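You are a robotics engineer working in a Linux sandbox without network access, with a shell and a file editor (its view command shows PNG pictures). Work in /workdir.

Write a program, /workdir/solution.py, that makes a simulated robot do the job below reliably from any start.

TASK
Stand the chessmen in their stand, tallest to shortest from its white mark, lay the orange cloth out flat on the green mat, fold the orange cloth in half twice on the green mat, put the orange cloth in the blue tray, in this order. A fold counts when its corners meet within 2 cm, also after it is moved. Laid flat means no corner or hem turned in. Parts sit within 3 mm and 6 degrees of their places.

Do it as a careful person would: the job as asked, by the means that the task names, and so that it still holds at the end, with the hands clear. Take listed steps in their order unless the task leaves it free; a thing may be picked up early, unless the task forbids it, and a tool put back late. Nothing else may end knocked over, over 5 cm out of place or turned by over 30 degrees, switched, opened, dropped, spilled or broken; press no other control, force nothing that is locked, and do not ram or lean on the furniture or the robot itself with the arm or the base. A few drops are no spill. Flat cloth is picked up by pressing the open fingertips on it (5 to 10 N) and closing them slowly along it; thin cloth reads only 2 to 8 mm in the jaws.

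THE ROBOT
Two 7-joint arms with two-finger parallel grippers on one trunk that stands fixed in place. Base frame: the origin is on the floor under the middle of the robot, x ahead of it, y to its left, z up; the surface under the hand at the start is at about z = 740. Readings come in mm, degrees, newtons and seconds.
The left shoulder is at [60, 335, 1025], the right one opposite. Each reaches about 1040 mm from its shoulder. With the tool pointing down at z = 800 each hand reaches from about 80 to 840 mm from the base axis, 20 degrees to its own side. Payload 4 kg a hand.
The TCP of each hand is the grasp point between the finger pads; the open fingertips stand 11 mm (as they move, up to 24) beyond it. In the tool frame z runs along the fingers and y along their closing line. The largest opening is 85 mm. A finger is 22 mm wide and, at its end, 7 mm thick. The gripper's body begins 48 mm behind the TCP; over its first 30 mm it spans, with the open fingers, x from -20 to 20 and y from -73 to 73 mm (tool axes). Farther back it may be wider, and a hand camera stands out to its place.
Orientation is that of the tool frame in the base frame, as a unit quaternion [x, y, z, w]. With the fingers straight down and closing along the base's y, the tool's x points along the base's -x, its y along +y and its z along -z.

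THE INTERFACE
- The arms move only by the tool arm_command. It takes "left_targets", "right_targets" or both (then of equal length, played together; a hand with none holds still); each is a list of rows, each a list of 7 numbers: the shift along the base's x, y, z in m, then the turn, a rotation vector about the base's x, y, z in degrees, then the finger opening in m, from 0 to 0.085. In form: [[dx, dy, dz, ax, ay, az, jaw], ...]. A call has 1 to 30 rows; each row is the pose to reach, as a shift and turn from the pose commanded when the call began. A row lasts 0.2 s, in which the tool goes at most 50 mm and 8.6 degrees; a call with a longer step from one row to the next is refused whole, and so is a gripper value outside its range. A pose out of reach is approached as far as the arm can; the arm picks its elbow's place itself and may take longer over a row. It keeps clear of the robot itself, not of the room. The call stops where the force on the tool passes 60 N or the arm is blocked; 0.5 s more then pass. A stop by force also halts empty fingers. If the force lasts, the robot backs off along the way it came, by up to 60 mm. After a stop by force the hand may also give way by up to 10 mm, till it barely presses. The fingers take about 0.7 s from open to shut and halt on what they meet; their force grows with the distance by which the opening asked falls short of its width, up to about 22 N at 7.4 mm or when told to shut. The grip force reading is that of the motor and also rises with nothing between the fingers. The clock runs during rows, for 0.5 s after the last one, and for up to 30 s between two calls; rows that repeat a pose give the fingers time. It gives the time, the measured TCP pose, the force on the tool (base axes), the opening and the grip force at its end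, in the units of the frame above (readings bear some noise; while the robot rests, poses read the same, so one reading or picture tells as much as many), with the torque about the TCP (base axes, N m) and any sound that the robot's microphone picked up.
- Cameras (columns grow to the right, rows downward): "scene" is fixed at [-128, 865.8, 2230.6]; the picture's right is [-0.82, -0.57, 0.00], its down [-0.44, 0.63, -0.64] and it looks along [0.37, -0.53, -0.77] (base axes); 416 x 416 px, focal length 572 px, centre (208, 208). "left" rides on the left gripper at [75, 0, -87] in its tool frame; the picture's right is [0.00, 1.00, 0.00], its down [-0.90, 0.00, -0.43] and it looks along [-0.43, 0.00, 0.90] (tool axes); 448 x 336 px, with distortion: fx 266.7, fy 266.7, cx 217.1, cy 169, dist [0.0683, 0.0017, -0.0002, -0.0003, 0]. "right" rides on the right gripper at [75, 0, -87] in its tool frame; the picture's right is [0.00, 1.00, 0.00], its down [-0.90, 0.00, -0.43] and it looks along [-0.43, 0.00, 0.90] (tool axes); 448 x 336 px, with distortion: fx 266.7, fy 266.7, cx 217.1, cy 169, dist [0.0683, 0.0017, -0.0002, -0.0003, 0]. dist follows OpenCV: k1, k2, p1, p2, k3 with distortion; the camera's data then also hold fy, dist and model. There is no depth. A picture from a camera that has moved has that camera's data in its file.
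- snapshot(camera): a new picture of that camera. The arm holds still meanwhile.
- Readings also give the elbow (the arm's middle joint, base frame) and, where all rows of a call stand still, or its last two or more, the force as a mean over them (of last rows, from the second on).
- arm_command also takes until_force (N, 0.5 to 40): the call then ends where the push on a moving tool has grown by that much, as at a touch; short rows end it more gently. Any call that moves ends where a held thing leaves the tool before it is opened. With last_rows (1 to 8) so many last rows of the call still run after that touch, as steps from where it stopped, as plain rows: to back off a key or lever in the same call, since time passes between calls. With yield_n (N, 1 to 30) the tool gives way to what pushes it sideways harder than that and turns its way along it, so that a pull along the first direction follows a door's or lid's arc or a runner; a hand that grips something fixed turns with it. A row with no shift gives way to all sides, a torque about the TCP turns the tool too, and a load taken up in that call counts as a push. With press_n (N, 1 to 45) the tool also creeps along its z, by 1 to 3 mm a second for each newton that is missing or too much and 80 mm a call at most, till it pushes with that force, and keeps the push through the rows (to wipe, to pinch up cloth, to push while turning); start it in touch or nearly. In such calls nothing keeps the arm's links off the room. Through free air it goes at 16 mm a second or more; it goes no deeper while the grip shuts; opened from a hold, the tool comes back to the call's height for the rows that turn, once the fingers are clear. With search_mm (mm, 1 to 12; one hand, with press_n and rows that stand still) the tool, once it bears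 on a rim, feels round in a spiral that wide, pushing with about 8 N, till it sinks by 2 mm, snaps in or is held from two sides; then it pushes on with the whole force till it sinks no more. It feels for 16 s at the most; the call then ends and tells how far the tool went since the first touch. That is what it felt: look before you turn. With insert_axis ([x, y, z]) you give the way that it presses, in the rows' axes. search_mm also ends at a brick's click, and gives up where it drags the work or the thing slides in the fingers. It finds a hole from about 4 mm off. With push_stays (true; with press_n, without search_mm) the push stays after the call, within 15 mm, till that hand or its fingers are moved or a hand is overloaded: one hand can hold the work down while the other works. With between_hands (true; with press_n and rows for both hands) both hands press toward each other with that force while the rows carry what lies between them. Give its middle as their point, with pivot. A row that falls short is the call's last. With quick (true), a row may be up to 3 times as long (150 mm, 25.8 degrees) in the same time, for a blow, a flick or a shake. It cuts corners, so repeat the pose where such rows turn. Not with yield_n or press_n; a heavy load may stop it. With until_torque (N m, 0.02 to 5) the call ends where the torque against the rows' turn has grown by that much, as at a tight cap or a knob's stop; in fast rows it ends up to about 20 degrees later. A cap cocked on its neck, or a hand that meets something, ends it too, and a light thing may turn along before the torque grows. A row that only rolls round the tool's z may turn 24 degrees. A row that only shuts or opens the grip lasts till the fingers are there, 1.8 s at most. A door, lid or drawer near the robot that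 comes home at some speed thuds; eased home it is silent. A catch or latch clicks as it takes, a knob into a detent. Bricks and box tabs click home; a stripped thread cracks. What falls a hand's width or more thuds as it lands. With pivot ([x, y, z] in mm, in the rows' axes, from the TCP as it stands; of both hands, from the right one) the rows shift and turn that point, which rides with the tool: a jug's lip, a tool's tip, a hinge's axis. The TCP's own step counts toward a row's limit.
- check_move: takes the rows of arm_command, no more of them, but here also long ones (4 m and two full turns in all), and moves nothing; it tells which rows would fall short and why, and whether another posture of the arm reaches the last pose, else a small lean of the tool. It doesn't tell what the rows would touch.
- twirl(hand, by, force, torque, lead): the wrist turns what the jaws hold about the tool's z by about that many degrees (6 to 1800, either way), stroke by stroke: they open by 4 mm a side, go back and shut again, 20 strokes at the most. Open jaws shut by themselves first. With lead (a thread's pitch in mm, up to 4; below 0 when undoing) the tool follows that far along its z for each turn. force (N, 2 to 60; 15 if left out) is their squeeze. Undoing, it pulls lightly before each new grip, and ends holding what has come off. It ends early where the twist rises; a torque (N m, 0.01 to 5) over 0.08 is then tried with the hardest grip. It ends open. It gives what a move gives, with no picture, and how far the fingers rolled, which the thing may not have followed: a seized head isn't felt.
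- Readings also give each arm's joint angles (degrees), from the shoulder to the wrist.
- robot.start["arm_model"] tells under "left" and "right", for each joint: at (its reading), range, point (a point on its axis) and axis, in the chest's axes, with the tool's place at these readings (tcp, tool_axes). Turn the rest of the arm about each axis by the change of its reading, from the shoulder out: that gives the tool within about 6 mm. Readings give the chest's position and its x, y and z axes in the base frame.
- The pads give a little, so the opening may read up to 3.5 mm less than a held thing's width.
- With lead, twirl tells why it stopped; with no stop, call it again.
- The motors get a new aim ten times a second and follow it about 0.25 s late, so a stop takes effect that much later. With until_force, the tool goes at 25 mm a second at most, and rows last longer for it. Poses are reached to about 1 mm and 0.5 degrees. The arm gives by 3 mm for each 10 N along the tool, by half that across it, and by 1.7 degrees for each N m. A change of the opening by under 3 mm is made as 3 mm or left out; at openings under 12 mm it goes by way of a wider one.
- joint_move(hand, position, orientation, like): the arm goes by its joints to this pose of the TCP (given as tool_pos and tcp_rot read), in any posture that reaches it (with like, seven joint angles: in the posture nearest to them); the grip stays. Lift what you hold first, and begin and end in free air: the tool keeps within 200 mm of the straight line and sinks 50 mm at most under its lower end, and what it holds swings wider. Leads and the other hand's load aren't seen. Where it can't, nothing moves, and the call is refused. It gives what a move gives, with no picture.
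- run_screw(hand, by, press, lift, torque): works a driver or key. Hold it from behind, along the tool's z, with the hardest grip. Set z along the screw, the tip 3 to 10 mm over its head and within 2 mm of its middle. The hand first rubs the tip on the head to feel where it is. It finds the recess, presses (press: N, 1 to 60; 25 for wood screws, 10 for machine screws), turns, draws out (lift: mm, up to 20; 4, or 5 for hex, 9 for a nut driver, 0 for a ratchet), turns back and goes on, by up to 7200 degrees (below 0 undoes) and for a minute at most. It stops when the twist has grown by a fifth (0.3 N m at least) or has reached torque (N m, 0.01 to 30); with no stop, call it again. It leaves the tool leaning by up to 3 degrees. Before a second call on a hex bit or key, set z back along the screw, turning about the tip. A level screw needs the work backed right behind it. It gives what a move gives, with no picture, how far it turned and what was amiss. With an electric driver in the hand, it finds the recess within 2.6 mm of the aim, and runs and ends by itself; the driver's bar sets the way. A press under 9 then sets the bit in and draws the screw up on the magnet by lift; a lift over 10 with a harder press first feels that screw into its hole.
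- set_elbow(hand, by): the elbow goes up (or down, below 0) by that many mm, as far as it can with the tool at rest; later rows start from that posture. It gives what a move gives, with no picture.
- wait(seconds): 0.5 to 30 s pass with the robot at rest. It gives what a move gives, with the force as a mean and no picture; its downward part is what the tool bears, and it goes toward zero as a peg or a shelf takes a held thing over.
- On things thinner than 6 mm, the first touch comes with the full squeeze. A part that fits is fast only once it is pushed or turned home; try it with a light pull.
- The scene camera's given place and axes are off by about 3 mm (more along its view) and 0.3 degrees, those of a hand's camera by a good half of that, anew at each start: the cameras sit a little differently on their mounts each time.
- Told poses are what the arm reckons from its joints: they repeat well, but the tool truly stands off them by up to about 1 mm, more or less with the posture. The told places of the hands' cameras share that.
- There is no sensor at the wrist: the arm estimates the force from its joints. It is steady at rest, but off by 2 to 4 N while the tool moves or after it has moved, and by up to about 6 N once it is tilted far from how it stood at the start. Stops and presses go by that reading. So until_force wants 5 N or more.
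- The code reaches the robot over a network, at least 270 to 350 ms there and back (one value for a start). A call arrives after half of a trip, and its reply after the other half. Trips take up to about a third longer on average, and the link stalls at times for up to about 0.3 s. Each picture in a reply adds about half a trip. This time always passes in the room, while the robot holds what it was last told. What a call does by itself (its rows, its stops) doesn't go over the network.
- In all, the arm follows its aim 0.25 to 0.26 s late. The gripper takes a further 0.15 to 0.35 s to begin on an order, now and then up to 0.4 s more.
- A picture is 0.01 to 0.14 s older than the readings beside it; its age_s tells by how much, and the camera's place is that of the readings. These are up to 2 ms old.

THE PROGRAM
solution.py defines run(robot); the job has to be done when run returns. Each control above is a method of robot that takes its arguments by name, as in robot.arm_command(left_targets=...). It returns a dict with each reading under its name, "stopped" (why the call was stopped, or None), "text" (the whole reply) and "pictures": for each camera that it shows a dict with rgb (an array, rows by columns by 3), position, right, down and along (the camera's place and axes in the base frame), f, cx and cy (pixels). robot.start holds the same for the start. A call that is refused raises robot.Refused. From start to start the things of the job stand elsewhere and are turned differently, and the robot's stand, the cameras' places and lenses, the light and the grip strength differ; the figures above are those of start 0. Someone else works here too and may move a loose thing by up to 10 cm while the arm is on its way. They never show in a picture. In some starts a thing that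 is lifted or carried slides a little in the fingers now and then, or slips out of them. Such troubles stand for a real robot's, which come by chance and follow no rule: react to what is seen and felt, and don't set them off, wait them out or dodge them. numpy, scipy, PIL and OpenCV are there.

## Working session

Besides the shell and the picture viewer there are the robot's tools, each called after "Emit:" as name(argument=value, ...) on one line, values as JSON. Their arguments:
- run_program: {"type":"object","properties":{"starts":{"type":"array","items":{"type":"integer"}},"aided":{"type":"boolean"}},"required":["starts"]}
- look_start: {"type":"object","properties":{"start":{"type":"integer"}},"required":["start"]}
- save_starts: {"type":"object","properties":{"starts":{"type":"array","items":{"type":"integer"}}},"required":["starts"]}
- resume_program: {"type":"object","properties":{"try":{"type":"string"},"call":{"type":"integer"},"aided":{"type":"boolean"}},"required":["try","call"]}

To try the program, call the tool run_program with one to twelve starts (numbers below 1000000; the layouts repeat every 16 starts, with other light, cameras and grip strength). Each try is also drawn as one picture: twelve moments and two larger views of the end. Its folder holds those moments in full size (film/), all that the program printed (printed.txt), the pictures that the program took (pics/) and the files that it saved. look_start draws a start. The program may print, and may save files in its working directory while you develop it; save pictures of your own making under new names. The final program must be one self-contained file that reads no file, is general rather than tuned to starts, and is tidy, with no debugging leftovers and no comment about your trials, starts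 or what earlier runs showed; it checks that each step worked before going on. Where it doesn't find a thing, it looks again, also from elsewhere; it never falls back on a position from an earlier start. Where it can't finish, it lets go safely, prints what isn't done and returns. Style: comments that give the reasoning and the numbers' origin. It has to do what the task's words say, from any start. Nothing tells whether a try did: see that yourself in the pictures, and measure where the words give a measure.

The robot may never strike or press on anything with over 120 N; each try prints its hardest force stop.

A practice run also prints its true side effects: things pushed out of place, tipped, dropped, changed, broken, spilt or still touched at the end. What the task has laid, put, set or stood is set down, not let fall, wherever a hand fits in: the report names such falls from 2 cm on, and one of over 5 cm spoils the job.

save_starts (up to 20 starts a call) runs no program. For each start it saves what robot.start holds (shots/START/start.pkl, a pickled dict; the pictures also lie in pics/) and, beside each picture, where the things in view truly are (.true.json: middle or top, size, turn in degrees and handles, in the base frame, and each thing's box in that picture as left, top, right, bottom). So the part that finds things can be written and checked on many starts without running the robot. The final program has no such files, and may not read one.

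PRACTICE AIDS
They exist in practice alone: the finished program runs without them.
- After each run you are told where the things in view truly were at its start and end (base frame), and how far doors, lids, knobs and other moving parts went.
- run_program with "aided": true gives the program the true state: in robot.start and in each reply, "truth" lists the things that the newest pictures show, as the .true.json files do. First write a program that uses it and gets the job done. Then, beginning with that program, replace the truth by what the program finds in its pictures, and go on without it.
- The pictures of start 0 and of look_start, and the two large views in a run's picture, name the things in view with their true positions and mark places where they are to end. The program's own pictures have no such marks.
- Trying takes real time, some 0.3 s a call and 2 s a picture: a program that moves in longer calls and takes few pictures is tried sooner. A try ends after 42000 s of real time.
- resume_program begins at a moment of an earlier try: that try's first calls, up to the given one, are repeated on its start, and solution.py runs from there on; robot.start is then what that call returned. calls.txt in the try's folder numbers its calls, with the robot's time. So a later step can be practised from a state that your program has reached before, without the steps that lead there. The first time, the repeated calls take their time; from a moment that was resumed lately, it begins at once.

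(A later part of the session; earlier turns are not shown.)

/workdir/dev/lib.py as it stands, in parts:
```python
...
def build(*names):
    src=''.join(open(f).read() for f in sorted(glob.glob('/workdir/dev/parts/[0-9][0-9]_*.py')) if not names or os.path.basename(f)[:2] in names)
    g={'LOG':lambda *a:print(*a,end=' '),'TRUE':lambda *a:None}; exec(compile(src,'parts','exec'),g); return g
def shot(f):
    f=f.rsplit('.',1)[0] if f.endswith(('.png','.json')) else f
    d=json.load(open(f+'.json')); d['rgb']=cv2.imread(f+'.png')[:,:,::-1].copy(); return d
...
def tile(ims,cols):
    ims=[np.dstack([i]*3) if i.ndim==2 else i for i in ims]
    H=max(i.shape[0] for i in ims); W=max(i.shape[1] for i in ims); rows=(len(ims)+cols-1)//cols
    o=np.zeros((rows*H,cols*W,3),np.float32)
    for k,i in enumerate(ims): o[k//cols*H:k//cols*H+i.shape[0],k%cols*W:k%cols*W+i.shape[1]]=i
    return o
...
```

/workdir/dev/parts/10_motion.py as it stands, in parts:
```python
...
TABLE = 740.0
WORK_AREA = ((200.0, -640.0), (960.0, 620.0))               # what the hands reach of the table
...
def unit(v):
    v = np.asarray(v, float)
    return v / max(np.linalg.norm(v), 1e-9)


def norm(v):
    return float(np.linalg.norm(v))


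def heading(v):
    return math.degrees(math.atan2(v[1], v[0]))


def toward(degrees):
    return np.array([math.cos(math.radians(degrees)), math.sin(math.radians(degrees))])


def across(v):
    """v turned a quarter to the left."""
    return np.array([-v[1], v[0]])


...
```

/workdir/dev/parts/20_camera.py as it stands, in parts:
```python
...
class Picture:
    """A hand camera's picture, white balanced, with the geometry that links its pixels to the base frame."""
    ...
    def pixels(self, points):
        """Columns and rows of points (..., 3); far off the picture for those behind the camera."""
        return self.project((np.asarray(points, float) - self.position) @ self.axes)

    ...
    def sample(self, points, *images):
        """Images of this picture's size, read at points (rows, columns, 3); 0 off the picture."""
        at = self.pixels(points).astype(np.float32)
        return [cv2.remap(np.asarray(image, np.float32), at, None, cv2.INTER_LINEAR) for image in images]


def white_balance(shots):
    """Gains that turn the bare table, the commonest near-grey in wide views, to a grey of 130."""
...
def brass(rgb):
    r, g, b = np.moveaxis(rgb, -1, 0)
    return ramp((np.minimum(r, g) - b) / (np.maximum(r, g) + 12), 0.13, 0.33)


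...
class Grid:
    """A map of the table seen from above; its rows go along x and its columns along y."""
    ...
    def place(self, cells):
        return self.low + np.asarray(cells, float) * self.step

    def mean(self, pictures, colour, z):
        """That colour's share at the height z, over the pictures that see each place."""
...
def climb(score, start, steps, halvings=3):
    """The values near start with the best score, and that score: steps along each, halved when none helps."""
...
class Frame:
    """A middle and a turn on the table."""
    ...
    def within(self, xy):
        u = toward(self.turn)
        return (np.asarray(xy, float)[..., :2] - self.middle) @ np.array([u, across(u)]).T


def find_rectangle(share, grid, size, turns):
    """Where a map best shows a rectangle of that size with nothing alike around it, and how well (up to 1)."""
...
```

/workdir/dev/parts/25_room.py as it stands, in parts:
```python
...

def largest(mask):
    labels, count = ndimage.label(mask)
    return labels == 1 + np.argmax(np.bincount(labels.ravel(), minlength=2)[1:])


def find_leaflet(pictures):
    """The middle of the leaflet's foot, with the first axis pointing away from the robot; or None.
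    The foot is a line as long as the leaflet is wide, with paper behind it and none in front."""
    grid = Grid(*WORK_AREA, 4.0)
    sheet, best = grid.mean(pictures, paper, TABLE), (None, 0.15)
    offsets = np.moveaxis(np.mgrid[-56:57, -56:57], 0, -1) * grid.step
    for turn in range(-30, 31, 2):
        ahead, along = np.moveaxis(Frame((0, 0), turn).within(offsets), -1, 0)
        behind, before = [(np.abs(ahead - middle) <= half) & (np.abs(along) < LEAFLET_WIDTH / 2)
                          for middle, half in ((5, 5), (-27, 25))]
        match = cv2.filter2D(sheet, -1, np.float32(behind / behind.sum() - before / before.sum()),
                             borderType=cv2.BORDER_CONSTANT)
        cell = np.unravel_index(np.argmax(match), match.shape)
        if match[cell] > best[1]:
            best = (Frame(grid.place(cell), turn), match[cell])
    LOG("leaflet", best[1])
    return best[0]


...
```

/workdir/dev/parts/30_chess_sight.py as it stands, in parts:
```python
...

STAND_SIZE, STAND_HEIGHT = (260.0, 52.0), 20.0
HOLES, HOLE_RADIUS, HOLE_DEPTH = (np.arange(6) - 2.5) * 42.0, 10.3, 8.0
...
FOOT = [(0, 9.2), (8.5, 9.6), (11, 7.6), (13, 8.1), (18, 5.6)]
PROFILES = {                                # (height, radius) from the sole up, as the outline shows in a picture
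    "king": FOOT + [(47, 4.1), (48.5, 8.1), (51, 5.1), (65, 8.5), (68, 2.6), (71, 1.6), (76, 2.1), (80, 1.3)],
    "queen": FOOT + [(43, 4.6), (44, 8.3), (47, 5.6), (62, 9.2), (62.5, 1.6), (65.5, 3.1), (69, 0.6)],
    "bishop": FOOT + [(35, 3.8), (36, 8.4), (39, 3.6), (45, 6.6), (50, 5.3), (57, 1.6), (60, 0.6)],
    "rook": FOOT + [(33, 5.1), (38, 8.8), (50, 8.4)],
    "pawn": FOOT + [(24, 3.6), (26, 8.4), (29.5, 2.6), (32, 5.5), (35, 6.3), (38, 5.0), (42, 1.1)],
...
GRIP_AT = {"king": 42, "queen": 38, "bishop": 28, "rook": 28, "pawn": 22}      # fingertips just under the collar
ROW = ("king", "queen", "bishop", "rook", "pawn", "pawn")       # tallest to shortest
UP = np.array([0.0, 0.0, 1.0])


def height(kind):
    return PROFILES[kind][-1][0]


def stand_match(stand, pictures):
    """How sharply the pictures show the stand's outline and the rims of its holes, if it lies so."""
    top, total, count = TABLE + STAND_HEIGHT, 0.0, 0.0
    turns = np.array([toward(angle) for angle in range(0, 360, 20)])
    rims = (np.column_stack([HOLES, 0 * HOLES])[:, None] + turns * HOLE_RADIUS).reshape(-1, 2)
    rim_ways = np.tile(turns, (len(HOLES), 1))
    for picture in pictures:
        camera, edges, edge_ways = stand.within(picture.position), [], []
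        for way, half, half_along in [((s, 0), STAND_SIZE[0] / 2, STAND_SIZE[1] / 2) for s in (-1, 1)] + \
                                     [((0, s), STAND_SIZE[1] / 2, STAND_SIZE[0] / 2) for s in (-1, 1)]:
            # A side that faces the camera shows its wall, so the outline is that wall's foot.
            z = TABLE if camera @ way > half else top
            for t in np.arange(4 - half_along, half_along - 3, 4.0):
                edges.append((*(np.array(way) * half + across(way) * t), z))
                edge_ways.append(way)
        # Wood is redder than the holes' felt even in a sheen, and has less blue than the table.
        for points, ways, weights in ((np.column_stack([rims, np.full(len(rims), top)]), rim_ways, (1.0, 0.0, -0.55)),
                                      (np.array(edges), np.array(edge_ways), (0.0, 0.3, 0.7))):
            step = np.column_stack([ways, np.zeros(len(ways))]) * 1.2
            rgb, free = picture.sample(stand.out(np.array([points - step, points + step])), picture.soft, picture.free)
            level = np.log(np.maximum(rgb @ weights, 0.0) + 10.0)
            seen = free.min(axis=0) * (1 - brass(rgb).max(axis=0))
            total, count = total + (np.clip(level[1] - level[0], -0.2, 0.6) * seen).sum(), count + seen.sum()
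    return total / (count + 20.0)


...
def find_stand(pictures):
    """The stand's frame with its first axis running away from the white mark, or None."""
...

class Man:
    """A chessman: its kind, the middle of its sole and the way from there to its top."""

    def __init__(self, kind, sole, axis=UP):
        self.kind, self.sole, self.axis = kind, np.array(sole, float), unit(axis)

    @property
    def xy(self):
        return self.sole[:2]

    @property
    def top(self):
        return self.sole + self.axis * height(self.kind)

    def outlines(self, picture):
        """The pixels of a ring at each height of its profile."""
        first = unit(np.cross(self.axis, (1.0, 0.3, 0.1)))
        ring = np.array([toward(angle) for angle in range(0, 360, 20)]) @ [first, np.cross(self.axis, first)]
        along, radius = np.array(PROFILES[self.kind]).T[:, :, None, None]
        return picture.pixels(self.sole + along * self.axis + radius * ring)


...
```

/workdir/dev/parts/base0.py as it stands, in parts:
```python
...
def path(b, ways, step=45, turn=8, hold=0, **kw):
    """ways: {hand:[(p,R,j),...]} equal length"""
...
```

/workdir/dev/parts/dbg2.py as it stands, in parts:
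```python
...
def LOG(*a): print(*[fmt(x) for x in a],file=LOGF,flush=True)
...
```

View /workdir/dev/v.png

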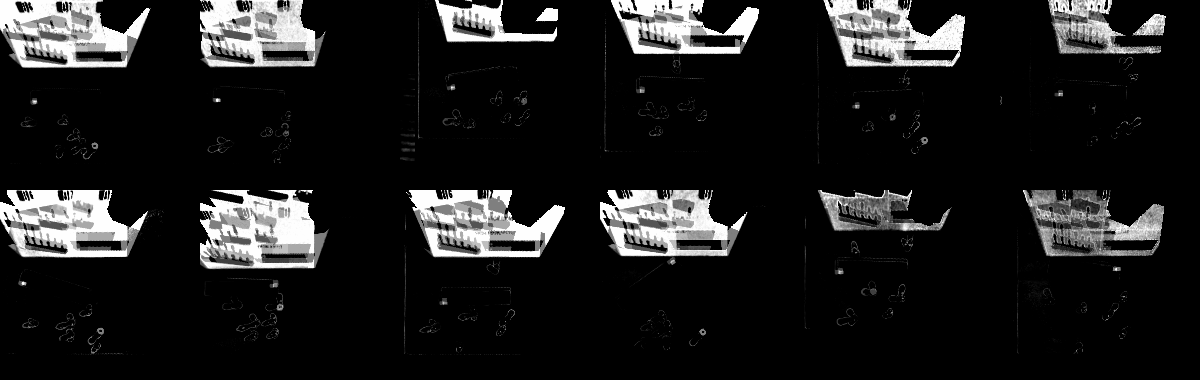

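```bash
cd /workdir && python3 - <<'E'
s=open('dev/parts/25_room.py').read()
s=s.replace('''    LOG("leaflet", best[1])
    return best[0]
''','''    return best[0]
''').replace("for middle, half in ((5, 5), (-27, 25))]","for middle, half in ((10, 5), (-22, 25))]")
s=s.replace('''def largest(mask):''','''def find_flat(pictures, colour, z, size):
    """The frame of a square thing of that colour and size, its first axis within 45 degrees of x; or None."""
    grid = Grid(*WORK_AREA, 6.0)
    rough, match = find_rectangle(grid.mean(pictures, colour, z), grid, (size, size), np.arange(-45.0, 45.0, 3.0))
    if match < 0.45:
        return None
    ways = np.repeat([toward(angle) for angle in (0, 90, 180, 270)], 20, axis=0)
    edges = ways * size / 2 + ways[:, ::-1] * np.tile(np.linspace(-0.42, 0.42, 20), 4)[:, None] * size
    sides = np.array([np.column_stack([edges + ways * gap, np.full(len(edges), z)]) for gap in (-3.0, 3.0)])
    shares = [colour(picture.soft) for picture in pictures]

    def contrast(values):
        read = [p.sample(Frame(values[:2], values[2]).out(sides), share, p.free) for p, share in zip(pictures, shares)]
        return sum(((share[0] - share[1]) * free.min(axis=0)).sum() for share, free in read)

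    found, _ = climb(contrast, (*rough.middle, rough.turn), (4.0, 4.0, 1.6))
    return Frame(found[:2], found[2])


def largest(mask):''')
open('dev/parts/25_room.py','w').write(s)

s=open('dev/parts/30_chess_sight.py').read()
a=s.index('class Man:')
s=s[:a]+'''def fit_ring(picture, level, seen, middle, radius, span):
    """The middle of the level circle whose arc toward the camera has the most level inside and the least outside,
    and that contrast."""
    first = heading(picture.position - middle) - span / 2
    ways = np.array([(*toward(first + angle), 0.0) for angle in np.linspace(0.0, span, 22)])

    def contrast(xy):
        ring = np.array([*xy, middle[2]]) + ways * radius
        values, free = picture.sample(np.array([ring - ways, ring + ways]), level, seen)
        return ((values[0] - values[1]) * free.min(axis=0)).sum() / (free.min(axis=0).sum() + 2.0)

    return climb(contrast, middle[:2], (1.6, 1.6), halvings=4)


def offset_to_hole(picture, sole, hole):
    """How far a carried chessman's sole has to go to be over a hole just below it; None if either isn't there.
    Both lie on nearly one ray, so the error of the camera's mounting drops out of the difference."""
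    r, g, b = np.moveaxis(picture.rgb, -1, 0)
    past_brass = picture.free * (cv2.dilate(picture.brass, np.ones((5, 5), np.uint8)) < 0.5)
    rim, rim_contrast = fit_ring(picture, 0.55 * b - r, past_brass, (*hole[:2], STAND_TOP), HOLE_RADIUS, 220.0)
    foot, foot_contrast = max((fit_ring(picture, np.minimum(g - b, 30.0), np.ones_like(r), sole + shift, FOOT[0][1], 160.0)
                               for shift in np.outer((-3, 0, 3), unit((picture.position - sole) * (1, 1, 0)))),
                              key=lambda fit: fit[1])
    LOG("    rings", rim - hole[:2], foot - sole[:2], rim_contrast, foot_contrast)
    return rim - foot if min(rim_contrast, foot_contrast) > 7.0 else None


class Man:
    """A chessman: its kind, the middle of its sole and the way from there to its top."""

    def __init__(self, kind, sole, axis=UP):
        self.kind, self.sole, self.axis = kind, np.array(sole, float), unit(axis)

    @classmethod
    def around(cls, kind, middle, axis):
        return cls(kind, middle - unit(axis) * height(kind) / 2, axis)

    def at(self, along):
        return self.sole + self.axis * along

    @property
    def middle(self):
        return self.at(height(self.kind) / 2)

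    @property
    def tilt(self):
        return math.degrees(math.acos(np.clip(self.axis[2], -1.0, 1.0)))

    @property
    def lies(self):
        return self.tilt > 45.0

    @property
    def rings(self):
        """A ring of points at each height of its profile."""
        first = unit(np.cross(self.axis, (1.0, 0.3, 0.4)))
        along, radius = np.array(PROFILES[self.kind]).T[:, :, None, None]
        return self.sole + along * self.axis + radius * (RING @ [first, np.cross(self.axis, first)])

    def covers(self, picture, corner, zoom, size):
        """Its outline, filled, in a zoomed part of a picture."""
        mask = np.zeros(size, np.uint8)
        rings = np.round(((picture.pixels(self.rings) - corner + 0.5) * zoom - 0.5) * 16).astype(np.int32)
        for lower, upper in zip(rings, rings[1:]):
            cv2.fillConvexPoly(mask, cv2.convexHull(np.concatenate([lower, upper])), 1, shift=4)
        return mask


class Evidence:
    """What one picture says about brass around a chessman: 1 for it, -1 against, 0 where the view is blocked."""
    ZOOM = 3

    def __init__(self, picture, man, others=()):
        self.picture = picture
        king = Man.around("king", man.middle, man.axis) if man.lies else Man("king", man.sole, man.axis)
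        rings = picture.pixels(king.rings).reshape(-1, 2)
        size = np.array(picture.free.shape[::-1])
        self.low = np.clip(rings.min(axis=0) - 25, 0, size - 2).astype(int)
        high = np.clip(rings.max(axis=0) + 25, self.low + 2, size).astype(int)
        window = np.s_[self.low[1]:high[1], self.low[0]:high[0]]
        self.votes = cv2.resize((2 * picture.brass[window] - 1) * picture.free[window], None,
                                fx=self.ZOOM, fy=self.ZOOM)
        for other in others:
            self.votes[cv2.dilate(self.shape(other), np.ones((9, 9), np.uint8)) > 0] = 0

    def shape(self, man):
        return man.covers(self.picture, self.low, self.ZOOM, self.votes.shape)

    def count(self, man):
        """The sum of the votes within its outline, and their number, in pixels."""
        votes = self.votes[self.shape(man) > 0]
        return np.array([votes.sum(), np.count_nonzero(votes)]) / self.ZOOM ** 2

    def fit(self, man, about=None):
        """The chessman shifted, and turned about that axis, to where the picture shows it; its votes and their number."""
        def moved(values):
            axis = man.axis if about is None else Rotation.from_rotvec(about * values[2], degrees=True).apply(man.axis)
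            return Man.around(man.kind, man.middle + (*values[:2], 0.0), axis)

        steps = (2.0, 2.0) if about is None else (2.0, 2.0, 5.0)
        found = moved(climb(lambda values: self.count(moved(values))[0], np.zeros(len(steps)), steps)[0])
        return found, *self.count(found)


def fit_man(man, evidence):
    """The chessman where the pictures show it, the votes for it, and their share (up to 1).
    Each picture gets its own small shift, so that the camera's mounting doesn't count against a kind."""
    men, votes, counts = zip(*[e.fit(man, UP if man.lies else None) for e in evidence])
    found = Man.around(man.kind, np.average([m.middle for m in men], 0, np.maximum(votes, 1.0)),
                       np.average([m.axis for m in men], 0, np.maximum(votes, 1.0)))
    return found, sum(votes), sum(votes) / (sum(counts) + 30.0)


def fit_lying(kinds, guess, evidence):
    """The best fit of those kinds, lying either way round along the guess."""
    return max((fit_man(Man.around(kind, guess.middle, guess.axis * way), evidence) for kind in kinds for way in (1, -1)),
               key=lambda fit: fit[1])


def fit_lean(man, evidence):
    """A standing chessman with its lean. A picture shows only the part of it that lies across its view."""
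    ways, leans = [(0.1, 0.0), (0.0, 0.1)], [0.0, 0.0]             # a weak pull to upright
    for e in evidence:
        view = unit((man.sole - e.picture.position)[:2])
        ways.append(across(view))
        leans.append(e.fit(man, np.append(view, 0.0))[0].axis[:2] @ across(view))
    return Man.around(man.kind, man.middle, (*np.linalg.lstsq(np.array(ways), np.array(leans), rcond=None)[0], 1.0))


def best_views(man, pictures, others, count=4):
    evidence = [Evidence(picture, man, others) for picture in pictures]
    return sorted(evidence, key=lambda e: -e.count(man)[1])[:count]


def find_standing(pictures):
    """Places on the table where every view shows an upright of brass on a ground that isn't; the clearest first."""
    grid = Grid(*WORK_AREA, 2.0)
    ring = np.float32(np.abs(np.hypot(*np.mgrid[-11:12, -11:12]) - 9.5) < 1.5)
    worst, total, views = np.ones(grid.xy.shape[:2]), 0.0, 0.0
    for picture in pictures:
        levels = np.array([picture.sample(grid.at(TABLE + z), picture.brass, picture.free) for z in (2, 8, 16, 26, 36)])
        seen = levels[:, 1].min(axis=0) > 0.9
        upright = cv2.blur(levels[:, 0].mean(axis=0), (5, 5)) - cv2.filter2D(levels[0, 0], -1, ring / ring.sum())
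        worst, total, views = np.where(seen, np.minimum(worst, upright), worst), total + upright * seen, views + seen
    score = np.where(views >= 2, (worst + total / np.maximum(views, 1)) / 2, 0.0)
    cells = np.argwhere((score > 0.4) & (score == ndimage.maximum_filter(score, 13)))
    return [grid.place(cell) for cell in sorted(cells, key=lambda cell: -score[tuple(cell)])]


def find_lying(pictures, standing, ground):
    """Rough guesses for the long patches of brass that the standing chessmen don't account for.
    Only what lies at the height asked falls on one place in all views."""
    grid = Grid(*WORK_AREA, 2.0)
    points = np.dstack([grid.xy, ground(grid.xy) + LYING_AXIS])
    total, views = 0.0, 0.0
    for picture in pictures:
        hidden = sum(man.covers(picture, 0.0, 1, picture.free.shape) for man in standing) + 0 * picture.free
        share, free = picture.sample(points, picture.brass, picture.free * (cv2.dilate(hidden, np.ones((5, 5))) == 0))
        total, views = total + share * (free > 0.9), views + (free > 0.9)
    labels, count = ndimage.label(ndimage.binary_closing((views >= 2) & (total > 0.62 * views)))
    guesses = []
    for label in range(1, count + 1):
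        xy = grid.xy[labels == label]
        if 180 < len(xy) * grid.step ** 2 < 2600:                   # from half a pawn to two kings
            axis = np.linalg.eigh(np.cov(xy.T))[1][:, 1]
            along = (xy - xy.mean(axis=0)) @ axis
            middle = xy.mean(axis=0) + axis * (along.min() + along.max()) / 2
            guesses.append(Man.around("bishop", np.append(middle, ground(middle) + LYING_AXIS), np.append(axis, 0.0)))
    return guesses


def name_standing(soles, pictures, holes):
    """The standing chessmen in the row's order, each at the place whose outlines suit it best, or None."""
    fits = []
    for sole in soles:
        # A guess on top of another one can't hide it.
        others = [Man("queen", other) for other in soles if norm(other - sole) > 17.0]
        evidence = best_views(Man("king", sole), pictures, others)
        fit = {kind: fit_man(Man(kind, sole), evidence) for kind in PROFILES}
        man, _, share = max(fit.values(), key=lambda found: found[1])
        leaning = fit_lean(man, evidence)
        if leaning.tilt > 7.0:                                      # on a hole's rim it leans by 11 degrees or more
            fit = {kind: fit_man(Man(kind, leaning.sole, leaning.axis), evidence) for kind in PROFILES}
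            man, _, share = max(fit.values(), key=lambda found: found[1])
        LOG("   guess", sole, man.kind, man.sole, "share", share, "tilt", leaning.tilt, np.array([f[1] for f in fit.values()]) - max(f[1] for f in fit.values()))
        if share > 0.68 and all(norm(man.sole - known[man.kind][0].sole) > 12.0 for known in fits):
            fits.append(fit)
    # The distance from the hole only tells the two pawns apart.
    votes = np.array([[fit[kind][1] - min(norm(fit[kind][0].sole - hole), 30.0) / 30 for fit in fits]
                      for kind, hole in zip(ROW, holes)]).reshape(len(ROW), -1)
    row = [None] * len(ROW)
    for slot, index in zip(*optimize.linear_sum_assignment(-votes)):
        row[slot] = fits[index][ROW[slot]][0]
    return row
'''
s=s.replace('''STAND_SIZE, STAND_HEIGHT = (260.0, 52.0), 20.0''','''STAND_SIZE, STAND_TOP = (260.0, 52.0), TABLE + 20.0''').replace('TABLE + STAND_HEIGHT','STAND_TOP')
s=s.replace('''ROW = ("king"''','''COLLAR = {"king": 50, "queen": 46, "bishop": 37, "rook": 42, "pawn": 27}       # a wide place near the weight's middle
LYING_AXIS = 9.0                            # how high the axis of a lying chessman is
ROW = ("king"''')
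s=s.replace('''UP = np.array([0.0, 0.0, 1.0])
''','''UP = np.array([0.0, 0.0, 1.0])
RING = np.array([toward(angle) for angle in range(0, 360, 20)])
''')
s=s.replace('''    top, total, count = STAND_TOP, 0.0, 0.0
    turns = np.array([toward(angle) for angle in range(0, 360, 20)])
    rims = (np.column_stack([HOLES, 0 * HOLES])[:, None] + turns * HOLE_RADIUS).reshape(-1, 2)
    rim_ways = np.tile(turns, (len(HOLES), 1))''','''    total, count = 0.0, 0.0
    rims = (np.column_stack([HOLES, 0 * HOLES])[:, None] + RING * HOLE_RADIUS).reshape(-1, 2)
    rims, rim_ways = np.column_stack([rims, np.full(len(rims), STAND_TOP)]), np.tile(RING, (len(HOLES), 1))''')
s=s.replace("half else top","half else STAND_TOP").replace("((np.column_stack([rims, np.full(len(rims), top)]), rim_ways,","((rims, rim_ways,")
open('dev/parts/30_chess_sight.py','w').write(s)
E
cat > dev/t8.py <<'E'
import sys,time; sys.path.insert(0,'dev')
from lib import *
G=build('10','20','25','30'); globals().update({k:v for k,v in G.items() if not k.startswith('__')})
def fm(a): return ('%.2f'%a if isinstance(a,float) else a)
G['LOG']=lambda *a:print(*map(fm,a))
def stocks(r):
    gains=white_balance([shot(f'runs/{r}/pics/000_left')])
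    fs=sorted(glob.glob(f'runs/{r}/pics/*_left.json'))[1:]; z=[json.load(open(f))['position'][2] for f in fs]
    n=[l.count('[')-1 for l in open(f'runs/{r}/log.txt') if l.startswith('soles')]
    out=[];i=0
    while i<len(fs)-3 and len(out)<len(n):
        if min(z[i:i+4])>1100:
            k=n[len(out)]; P=[Picture(shot(f),85,gains) for f in fs[i:i+4+k]]; out.append((P[:4],P[4:])); i+=4+k
        else: i+=1
    return out
for r,k in (('029_start25',1),('029_start25',3),('029_start27',2),('029_start27',3),('029_start24',1)):
    wide,close=stocks(r)[k]; t=time.time()
    stand=find_stand(wide); L=find_leaflet(wide)
    holes=[stand.out((h,0,752.)) for h in HOLES]
    soles=[np.array([*xy,TABLE]) for xy in find_standing(wide) if L.within(xy)[0]<0 and (np.abs(stand.within(xy)) > (133, 29)).any()]
    soles+=[h for h in holes if fit_man(Man('pawn',h),best_views(Man('pawn',h),wide,[]))[2]>0.3]
    print(r,k)
    row=name_standing(soles,close,holes)
    st=[m for m in row if m]
    for g in find_lying(wide,st,lambda xy:TABLE+0*xy[...,0]):
        if L.within(g.middle)[0]>0: continue
        ev=best_views(g,close,st,1)
        print('  lying',g.middle,g.axis,[(k,[int(fit_man(Man.around(k,g.middle,g.axis*w),ev)[1]) for w in (1,-1)]) for k in PROFILES], fit_lying(PROFILES,g,ev)[2])
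    print('  time %.1f'%(time.time()-t))
E
python3 dev/t8.py 2>&1 | cut -c1-220
```

```text
029_start25 1
   guess [430. 340. 740.] pawn [430.2 339.6 740. ] share 0.87 tilt 0.00 [-2342.3 -2285.7  -930.3 -1264.5     0. ]
   guess [484. 268. 740.] pawn [487.4 265.3 740. ] share 0.90 tilt 0.80 [-2193.2 -2067.3  -702.5 -1115.7     0. ]
   guess [438. 278. 740.] rook [435.2 277.6 740. ] share 0.87 tilt 0.63 [-1205.9  -868.7  -258.6     0.  -1110.4]
   guess [424. 226. 740.] pawn [421.4 246.4 749.4] share 0.62 tilt 57.22 [-1277.6 -1419.7 -1571.3  -572.      0. ]
   guess [418. 254. 740.] bishop [420.7 243.2 742.1] share 0.76 tilt 25.63 [-1018.  -1113.5     0.    -10.    -49.6]
   guess [582. 554. 740.] king [587.3 530.6 740.4] share 0.29 tilt 8.58 [  0.  -41.  -77.9 -64.6 -62.9]
   guess [572.3 516.9 752. ] king [572.1 518.  752. ] share 0.86 tilt 0.73 [    0.    -22.9 -1300.6 -1053.3 -2176.4]
   guess [569.3 475.  752. ] queen [568.5 475.8 752. ] share 0.87 tilt 0.58 [ -430.5     0.   -835.9  -617.1 -1847.6]
  lying [427.3 221.7 749. ] [-0.6  0.8  0. ] [('king', [517, 449]), ('queen', [594, 710]), ('bishop', [624, 872]), ('rook', [756, 792]), ('pawn', [439, 446])] 0.9296147637285376
  time 5.1
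029_start25 3
   guess [428. 224. 740.] king [425.8 224.4 743.7] share 0.43 tilt 34.35 [   0.   -23.2  -99.7 -113.9 -183.8]
   guess [576. 560. 740.] king [589.3 532.4 742. ] share 0.11 tilt 21.01 [ 0.  -3.8 -5.5 -5.1 -1.4]
   guess [418. 260. 740.] pawn [424.1 243.9 743.2] share 0.36 tilt 32.11 [-1891.  -2136.2  -210.2  -160.4     0. ]
   guess [572.3 517.7 752. ] king [572.3 518.5 752. ] share 0.87 tilt 0.00 [    0.    -14.4 -1291.7 -1051.4 -2238.9]
   guess [569.1 475.8 752. ] queen [568.2 476.5 752. ] share 0.88 tilt 1.09 [ -449.3     0.  -1278.8  -865.9 -2510.8]
   guess [566.  433.9 752. ] pawn [558.4 469.1 752. ] share -0.30 tilt 2.50 [-364.2 -343.2 -123.9 -139.8    0. ]
   guess [562.8 392.1 752. ] rook [562.  392.9 752. ] share 0.81 tilt 2.33 [-2033.2 -1570.5  -292.6     0.   -954.6]
   guess [559.7 350.2 752. ] pawn [560.6 351.8 752. ] share 0.86 tilt 2.57 [-4186.3 -3140.4 -1215.3 -1684.6     0. ]
   guess [556.5 308.3 752. ] pawn [557.4 309.8 752.7] share 0.93 tilt 15.05 [-3731.2 -3265.8 -1555.  -2027.4     0. ]
  lying [422.3 240.1 749. ] [-0.3  1.   0. ] [('king', [1345, 1733]), ('queen', [1565, 1755]), ('bishop', [1496, 1890]), ('rook', [1817, 1882]), ('pawn', [1170, 1521])] 0.9077378670391508
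  time 5.1
029_start27 2
   guess [488. 208. 740.] pawn [489.  209.5 740. ] share 0.90 tilt 0.00 [-740.9 -670.9 -242.6 -369.4    0. ]
   guess [432. 378. 740.] pawn [431.6 378.6 740. ] share 0.95 tilt 0.63 [-2870.5 -2792.1 -1177.  -2004.3     0. ]
   guess [490. 398. 740.] pawn [486.  403.3 751.1] share 0.18 tilt 62.80 [ -617.4  -911.6  -348.7 -1147.3     0. ]
   guess [460. 390. 740.] pawn [475.2 395.2 747.1] share 0.59 tilt 48.72 [-1088.6  -980.9  -294.2  -982.      0. ]
   guess [607.6 424.9 752. ] queen [609.6 428.3 752. ] share 0.91 tilt 1.44 [   -4.9     0.   -987.2  -817.5 -1697.1]
   guess [605.9 382.9 752. ] queen [605.8 384.4 752. ] share 0.93 tilt 3.91 [ -419.9     0.  -1084.8  -722.  -1983.8]
   guess [604.2 341.  752. ] bishop [605.2 341.6 752. ] share 0.92 tilt 1.10 [-1564.6 -1470.      0.   -423.4  -904.1]
  lying [280.8 591.1 749. ] [-1.   0.1  0. ] [('king', [0, 0]), ('queen', [0, 0]), ('bishop', [0, 0]), ('rook', [0, 0]), ('pawn', [0, 0])] 0.0
  lying [325.  593.2 749. ] [-1. -0.  0.] [('king', [0, 0]), ('queen', [0, 0]), ('bishop', [0, 0]), ('rook', [0, 0]), ('pawn', [0, 0])] 0.0
  lying [473.7 393.2 749. ] [-1.  -0.2  0. ] [('king', [869, 1116]), ('queen', [1088, 1194]), ('bishop', [1532, 1554]), ('rook', [1945, 1888]), ('pawn', [1315, 1414])] 0.9188288097674907
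  time 4.4
029_start27 3
   guess [614. 460. 740.] king [618.4 434.4 740. ] share 0.36 tilt 0.71 [    0.  -1318.2  -977.6 -1120.   -776.4]
   guess [490. 396. 740.] pawn [467.6 395.2 746.3] share 0.65 tilt 47.32 [ -888.6  -889.3 -1135.9  -993.9     0. ]
   guess [456. 386. 740.] pawn [476.6 396.9 751.1] share 0.43 tilt 63.37 [-2101.4 -2107.5 -1067.1 -1344.3     0. ]
   guess [607.2 425.3 752. ] king [607.2 425.  752. ] share 0.89 tilt 0.44 [    0.    -35.5 -1365.8 -1110.5 -2343.7]
   guess [605.6 383.4 752. ] queen [605.4 383.5 752. ] share 0.92 tilt 0.71 [ -430.7     0.  -1052.   -775.  -1951.8]
   guess [604.  341.4 752. ] bishop [605.  341.3 752. ] share 0.91 tilt 1.10 [-2063.4 -1822.2     0.   -453.9  -956.2]
   guess [600.8 257.4 752. ] pawn [602.  257.4 752. ] share 0.92 tilt 2.30 [-3240.9 -3019.6 -1204.7 -1626.5     0. ]
   guess [599.2 215.5 752. ] pawn [600.5 214.6 752. ] share 0.94 tilt 2.29 [-2889.8 -2428.   -931.2 -1267.1     0. ]
  lying [472.6 393.7 749. ] [-1.  -0.3  0. ] [('king', [1424, 1154]), ('queen', [1441, 1290]), ('bishop', [1408, 1197]), ('rook', [1569, 1521]), ('pawn', [1386, 1142])] 0.9506512256881351
  time 5.0
029_start24 1
   guess [562.3 455.8 752. ] queen [563.5 459.  753.4] share 0.86 tilt 19.54 [  -52.2     0.   -928.4  -649.6 -1495.6]
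   guess [561.2 413.8 752. ] queen [564.6 415.7 753.5] share 0.96 tilt 19.91 [  -95.9     0.  -1182.3  -715.7 -1818. ]
   guess [560.  371.8 752. ] bishop [559.1 371.5 752. ] share 0.84 tilt 0.96 [-1486.1 -1224.      0.   -335.   -432.8]
   guess [558.8 329.8 752. ] rook [556.1 331.1 752. ] share 0.75 tilt 1.11 [-2630.5 -1799.3  -138.      0.   -608.2]
   guess [557.6 287.8 752. ] pawn [558.1 289.8 752. ] share 0.86 tilt 2.39 [-4175.3 -3764.4 -1294.4 -1757.9     0. ]
   guess [556.5 245.8 752. ] pawn [556.3 247.9 752. ] share 0.86 tilt 1.68 [-3905.  -3156.8 -1277.  -1806.      0. ]
  time 2.9
```

```bash
cd /workdir && cat > dev/t9.py <<'E'
import sys,time,copy; sys.path.insert(0,'dev')
from lib import *
G=build('10','20','25','30'); globals().update({k:v for k,v in G.items() if not k.startswith('__')})
exec(open('dev/t8.py').read().split("G['LOG']")[1].split('\n',1)[1].split('for r,k in')[0])
def truth(s):
    for l in open(f'runs/029_start{s}/log.txt'):
        if l.startswith('row'): return [(k,np.array([float(x) for x in v.split()])) for k,v in re.findall(r'\[(\w+) \[([^\]]*)\]',l)]
data={k:[] for k in PROFILES}
for s in (24,25,26,27):
    wide,close=stocks(f'029_start{s}')[0]; T=truth(s)
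    for k,p in T:
        others=[Man(k2,p2) for k2,p2 in T if p2 is not p]
        for e in best_views(Man(k,p),close,others,3 if k!='pawn' else 2): data[k].append([e,e.fit(Man(k,p))[0]])
for r,i,k,mid,ax in (('029_start27',2,'rook',(473.7,393.2,749.3),(-1,-.25,-0.02)),('029_start27',3,'rook',(473.7,393.2,749.3),(-1,-.25,-0.02)),('029_start25',3,'bishop',(422.3,240.1,752),(.3,-1,.07)),('029_start25',4,'bishop',(422.3,240.1,752),(.3,-1,.07))):
    wide,close=stocks(r)[i]; g=Man.around(k,np.array(mid),np.array(ax))
    oth=[Man('pawn',(431.6,378.6,740))] if (r,i)==('029_start27',2) else []
    for e in best_views(g,close,oth,3): data[k].append([e,e.fit(g,UP)[0]])
def total(ks): return sum(e.count(m)[0] for k in ks for e,m in data[k])
P={k:[list(p) for p in v] for k,v in PROFILES.items()}
foot=[list(p) for p in FOOT]
for k in P: P[k][:5]=foot; PROFILES[k]=P[k]
for rnd in range(3):
    for ks,knots in [(list(P),foot)]+[([k],P[k][5:]) for k in P]:
        best=total(ks)
        for j,kn in enumerate(knots):
            for c in (0,1):
                if c==0 and (kn[0]==0 or (len(ks)==1 and j==len(knots)-1)): continue
                for d in ((0.8,-0.8) if c==0 else (0.3,-0.3)):
                    for _ in range(3):
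                        kn[c]+=d; t=total(ks)
                        if t>best+2 and kn[1]>0.3 and all(a[0]<b[0] for k in ks for a,b in zip(P[k],P[k][1:])): best=t
                        else: kn[c]-=d; break
    for k in data:
        for d in data[k]: d[1]=d[0].fit(d[1],UP if d[1].lies else None)[0]
    print(rnd,total(list(P)))
print(np.round(foot,1).tolist())
for k in P: print(k,np.round(P[k][5:],1).tolist())
for k in P:
    M=np.array([[e.fit(Man(k2,m.sole))[1] for k2 in P] for e,m in data[k] if not m.lies]); M-=M[:,[list(P).index(k)]]
    print(k,'mean',M.mean(0),'worst',M.max(0))
    for e,m in data[k]:
        if m.lies: print('   lying',[[int(fit_man(Man.around(k2,m.middle,m.axis*w),[e])[1]) for w in (1,-1)] for k2 in P])
E
time python3 dev/t9.py 2>&1 | cut -c1-220
```

```text
0 80844.97459581164
1 80955.74005805122
2 80955.74005805122
[[0.0, 8.9], [9.3, 9.6], [12.6, 7.9], [13.0, 8.1], [19.6, 5.9]]
king [[44.6, 3.8], [48.5, 8.4], [49.4, 5.4], [65.0, 8.5], [68.0, 2.6], [71.0, 1.6], [76.0, 2.7], [80.0, 1.0]]
queen [[43.0, 3.7], [44.8, 8.3], [47.0, 5.6], [62.0, 9.2], [62.5, 1.6], [65.5, 3.1], [69.0, 0.6]]
bishop [[35.8, 5.0], [36.0, 8.4], [42.2, 5.1], [42.6, 6.9], [50.0, 5.6], [57.8, 1.6], [60.0, 0.6]]
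rook [[33.8, 5.7], [38.8, 9.1], [50.0, 8.4]]
pawn [[24.0, 3.6], [26.0, 8.4], [29.5, 2.6], [32.0, 5.5], [35.0, 6.3], [38.0, 5.3], [42.0, 1.1]]
king mean [   0.   -47.8 -484.7 -359.9 -749.7] worst [   0.    -4.5 -353.3 -242.3 -610.4]
queen mean [ -51.2    0.  -259.3 -182.  -410.7] worst [0. 0. 0. 0. 0.]
bishop mean [-386.3 -323.     0.   -91.5 -191.9] worst [  0.8   0.8   0.   -1.  -22.5]
   lying [[1741, 1409], [1733, 1545], [2022, 1626], [1897, 1849], [1560, 1189]]
   lying [[483, 490], [678, 619], [952, 721], [837, 817], [676, 515]]
   lying [[467, 459], [628, 575], [902, 697], [808, 792], [645, 509]]
   lying [[1745, 1428], [1758, 1574], [2060, 1651], [1910, 1865], [1552, 1208]]
   lying [[479, 484], [668, 611], [948, 721], [838, 823], [673, 522]]
   lying [[460, 454], [618, 567], [895, 692], [801, 786], [641, 506]]
rook mean [-395.5 -324.8  -74.9    0.  -307.6] worst [-156.2 -142.1  -31.8    0.  -200.7]
   lying [[903, 1110], [1371, 1178], [1657, 1665], [1968, 1920], [1323, 1433]]
   lying [[757, 950], [1182, 1002], [1453, 1458], [1744, 1694], [1195, 1247]]
   lying [[682, 872], [1083, 916], [1343, 1370], [1625, 1587], [1130, 1164]]
   lying [[656, 927], [916, 1055], [1431, 1462], [1743, 1692], [1204, 1248]]
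   lying [[1432, 1159], [1417, 1244], [1529, 1310], [1600, 1550], [1401, 1141]]
   lying [[606, 877], [851, 990], [1337, 1382], [1640, 1596], [1139, 1172]]
pawn mean [-700.2 -667.8 -244.3 -387.5    0. ] worst [ -9.9 -12.7 -30.  -23.2   0. ]
real	0m17.316s
user	0m16.485s
sys	0m1.027s
```

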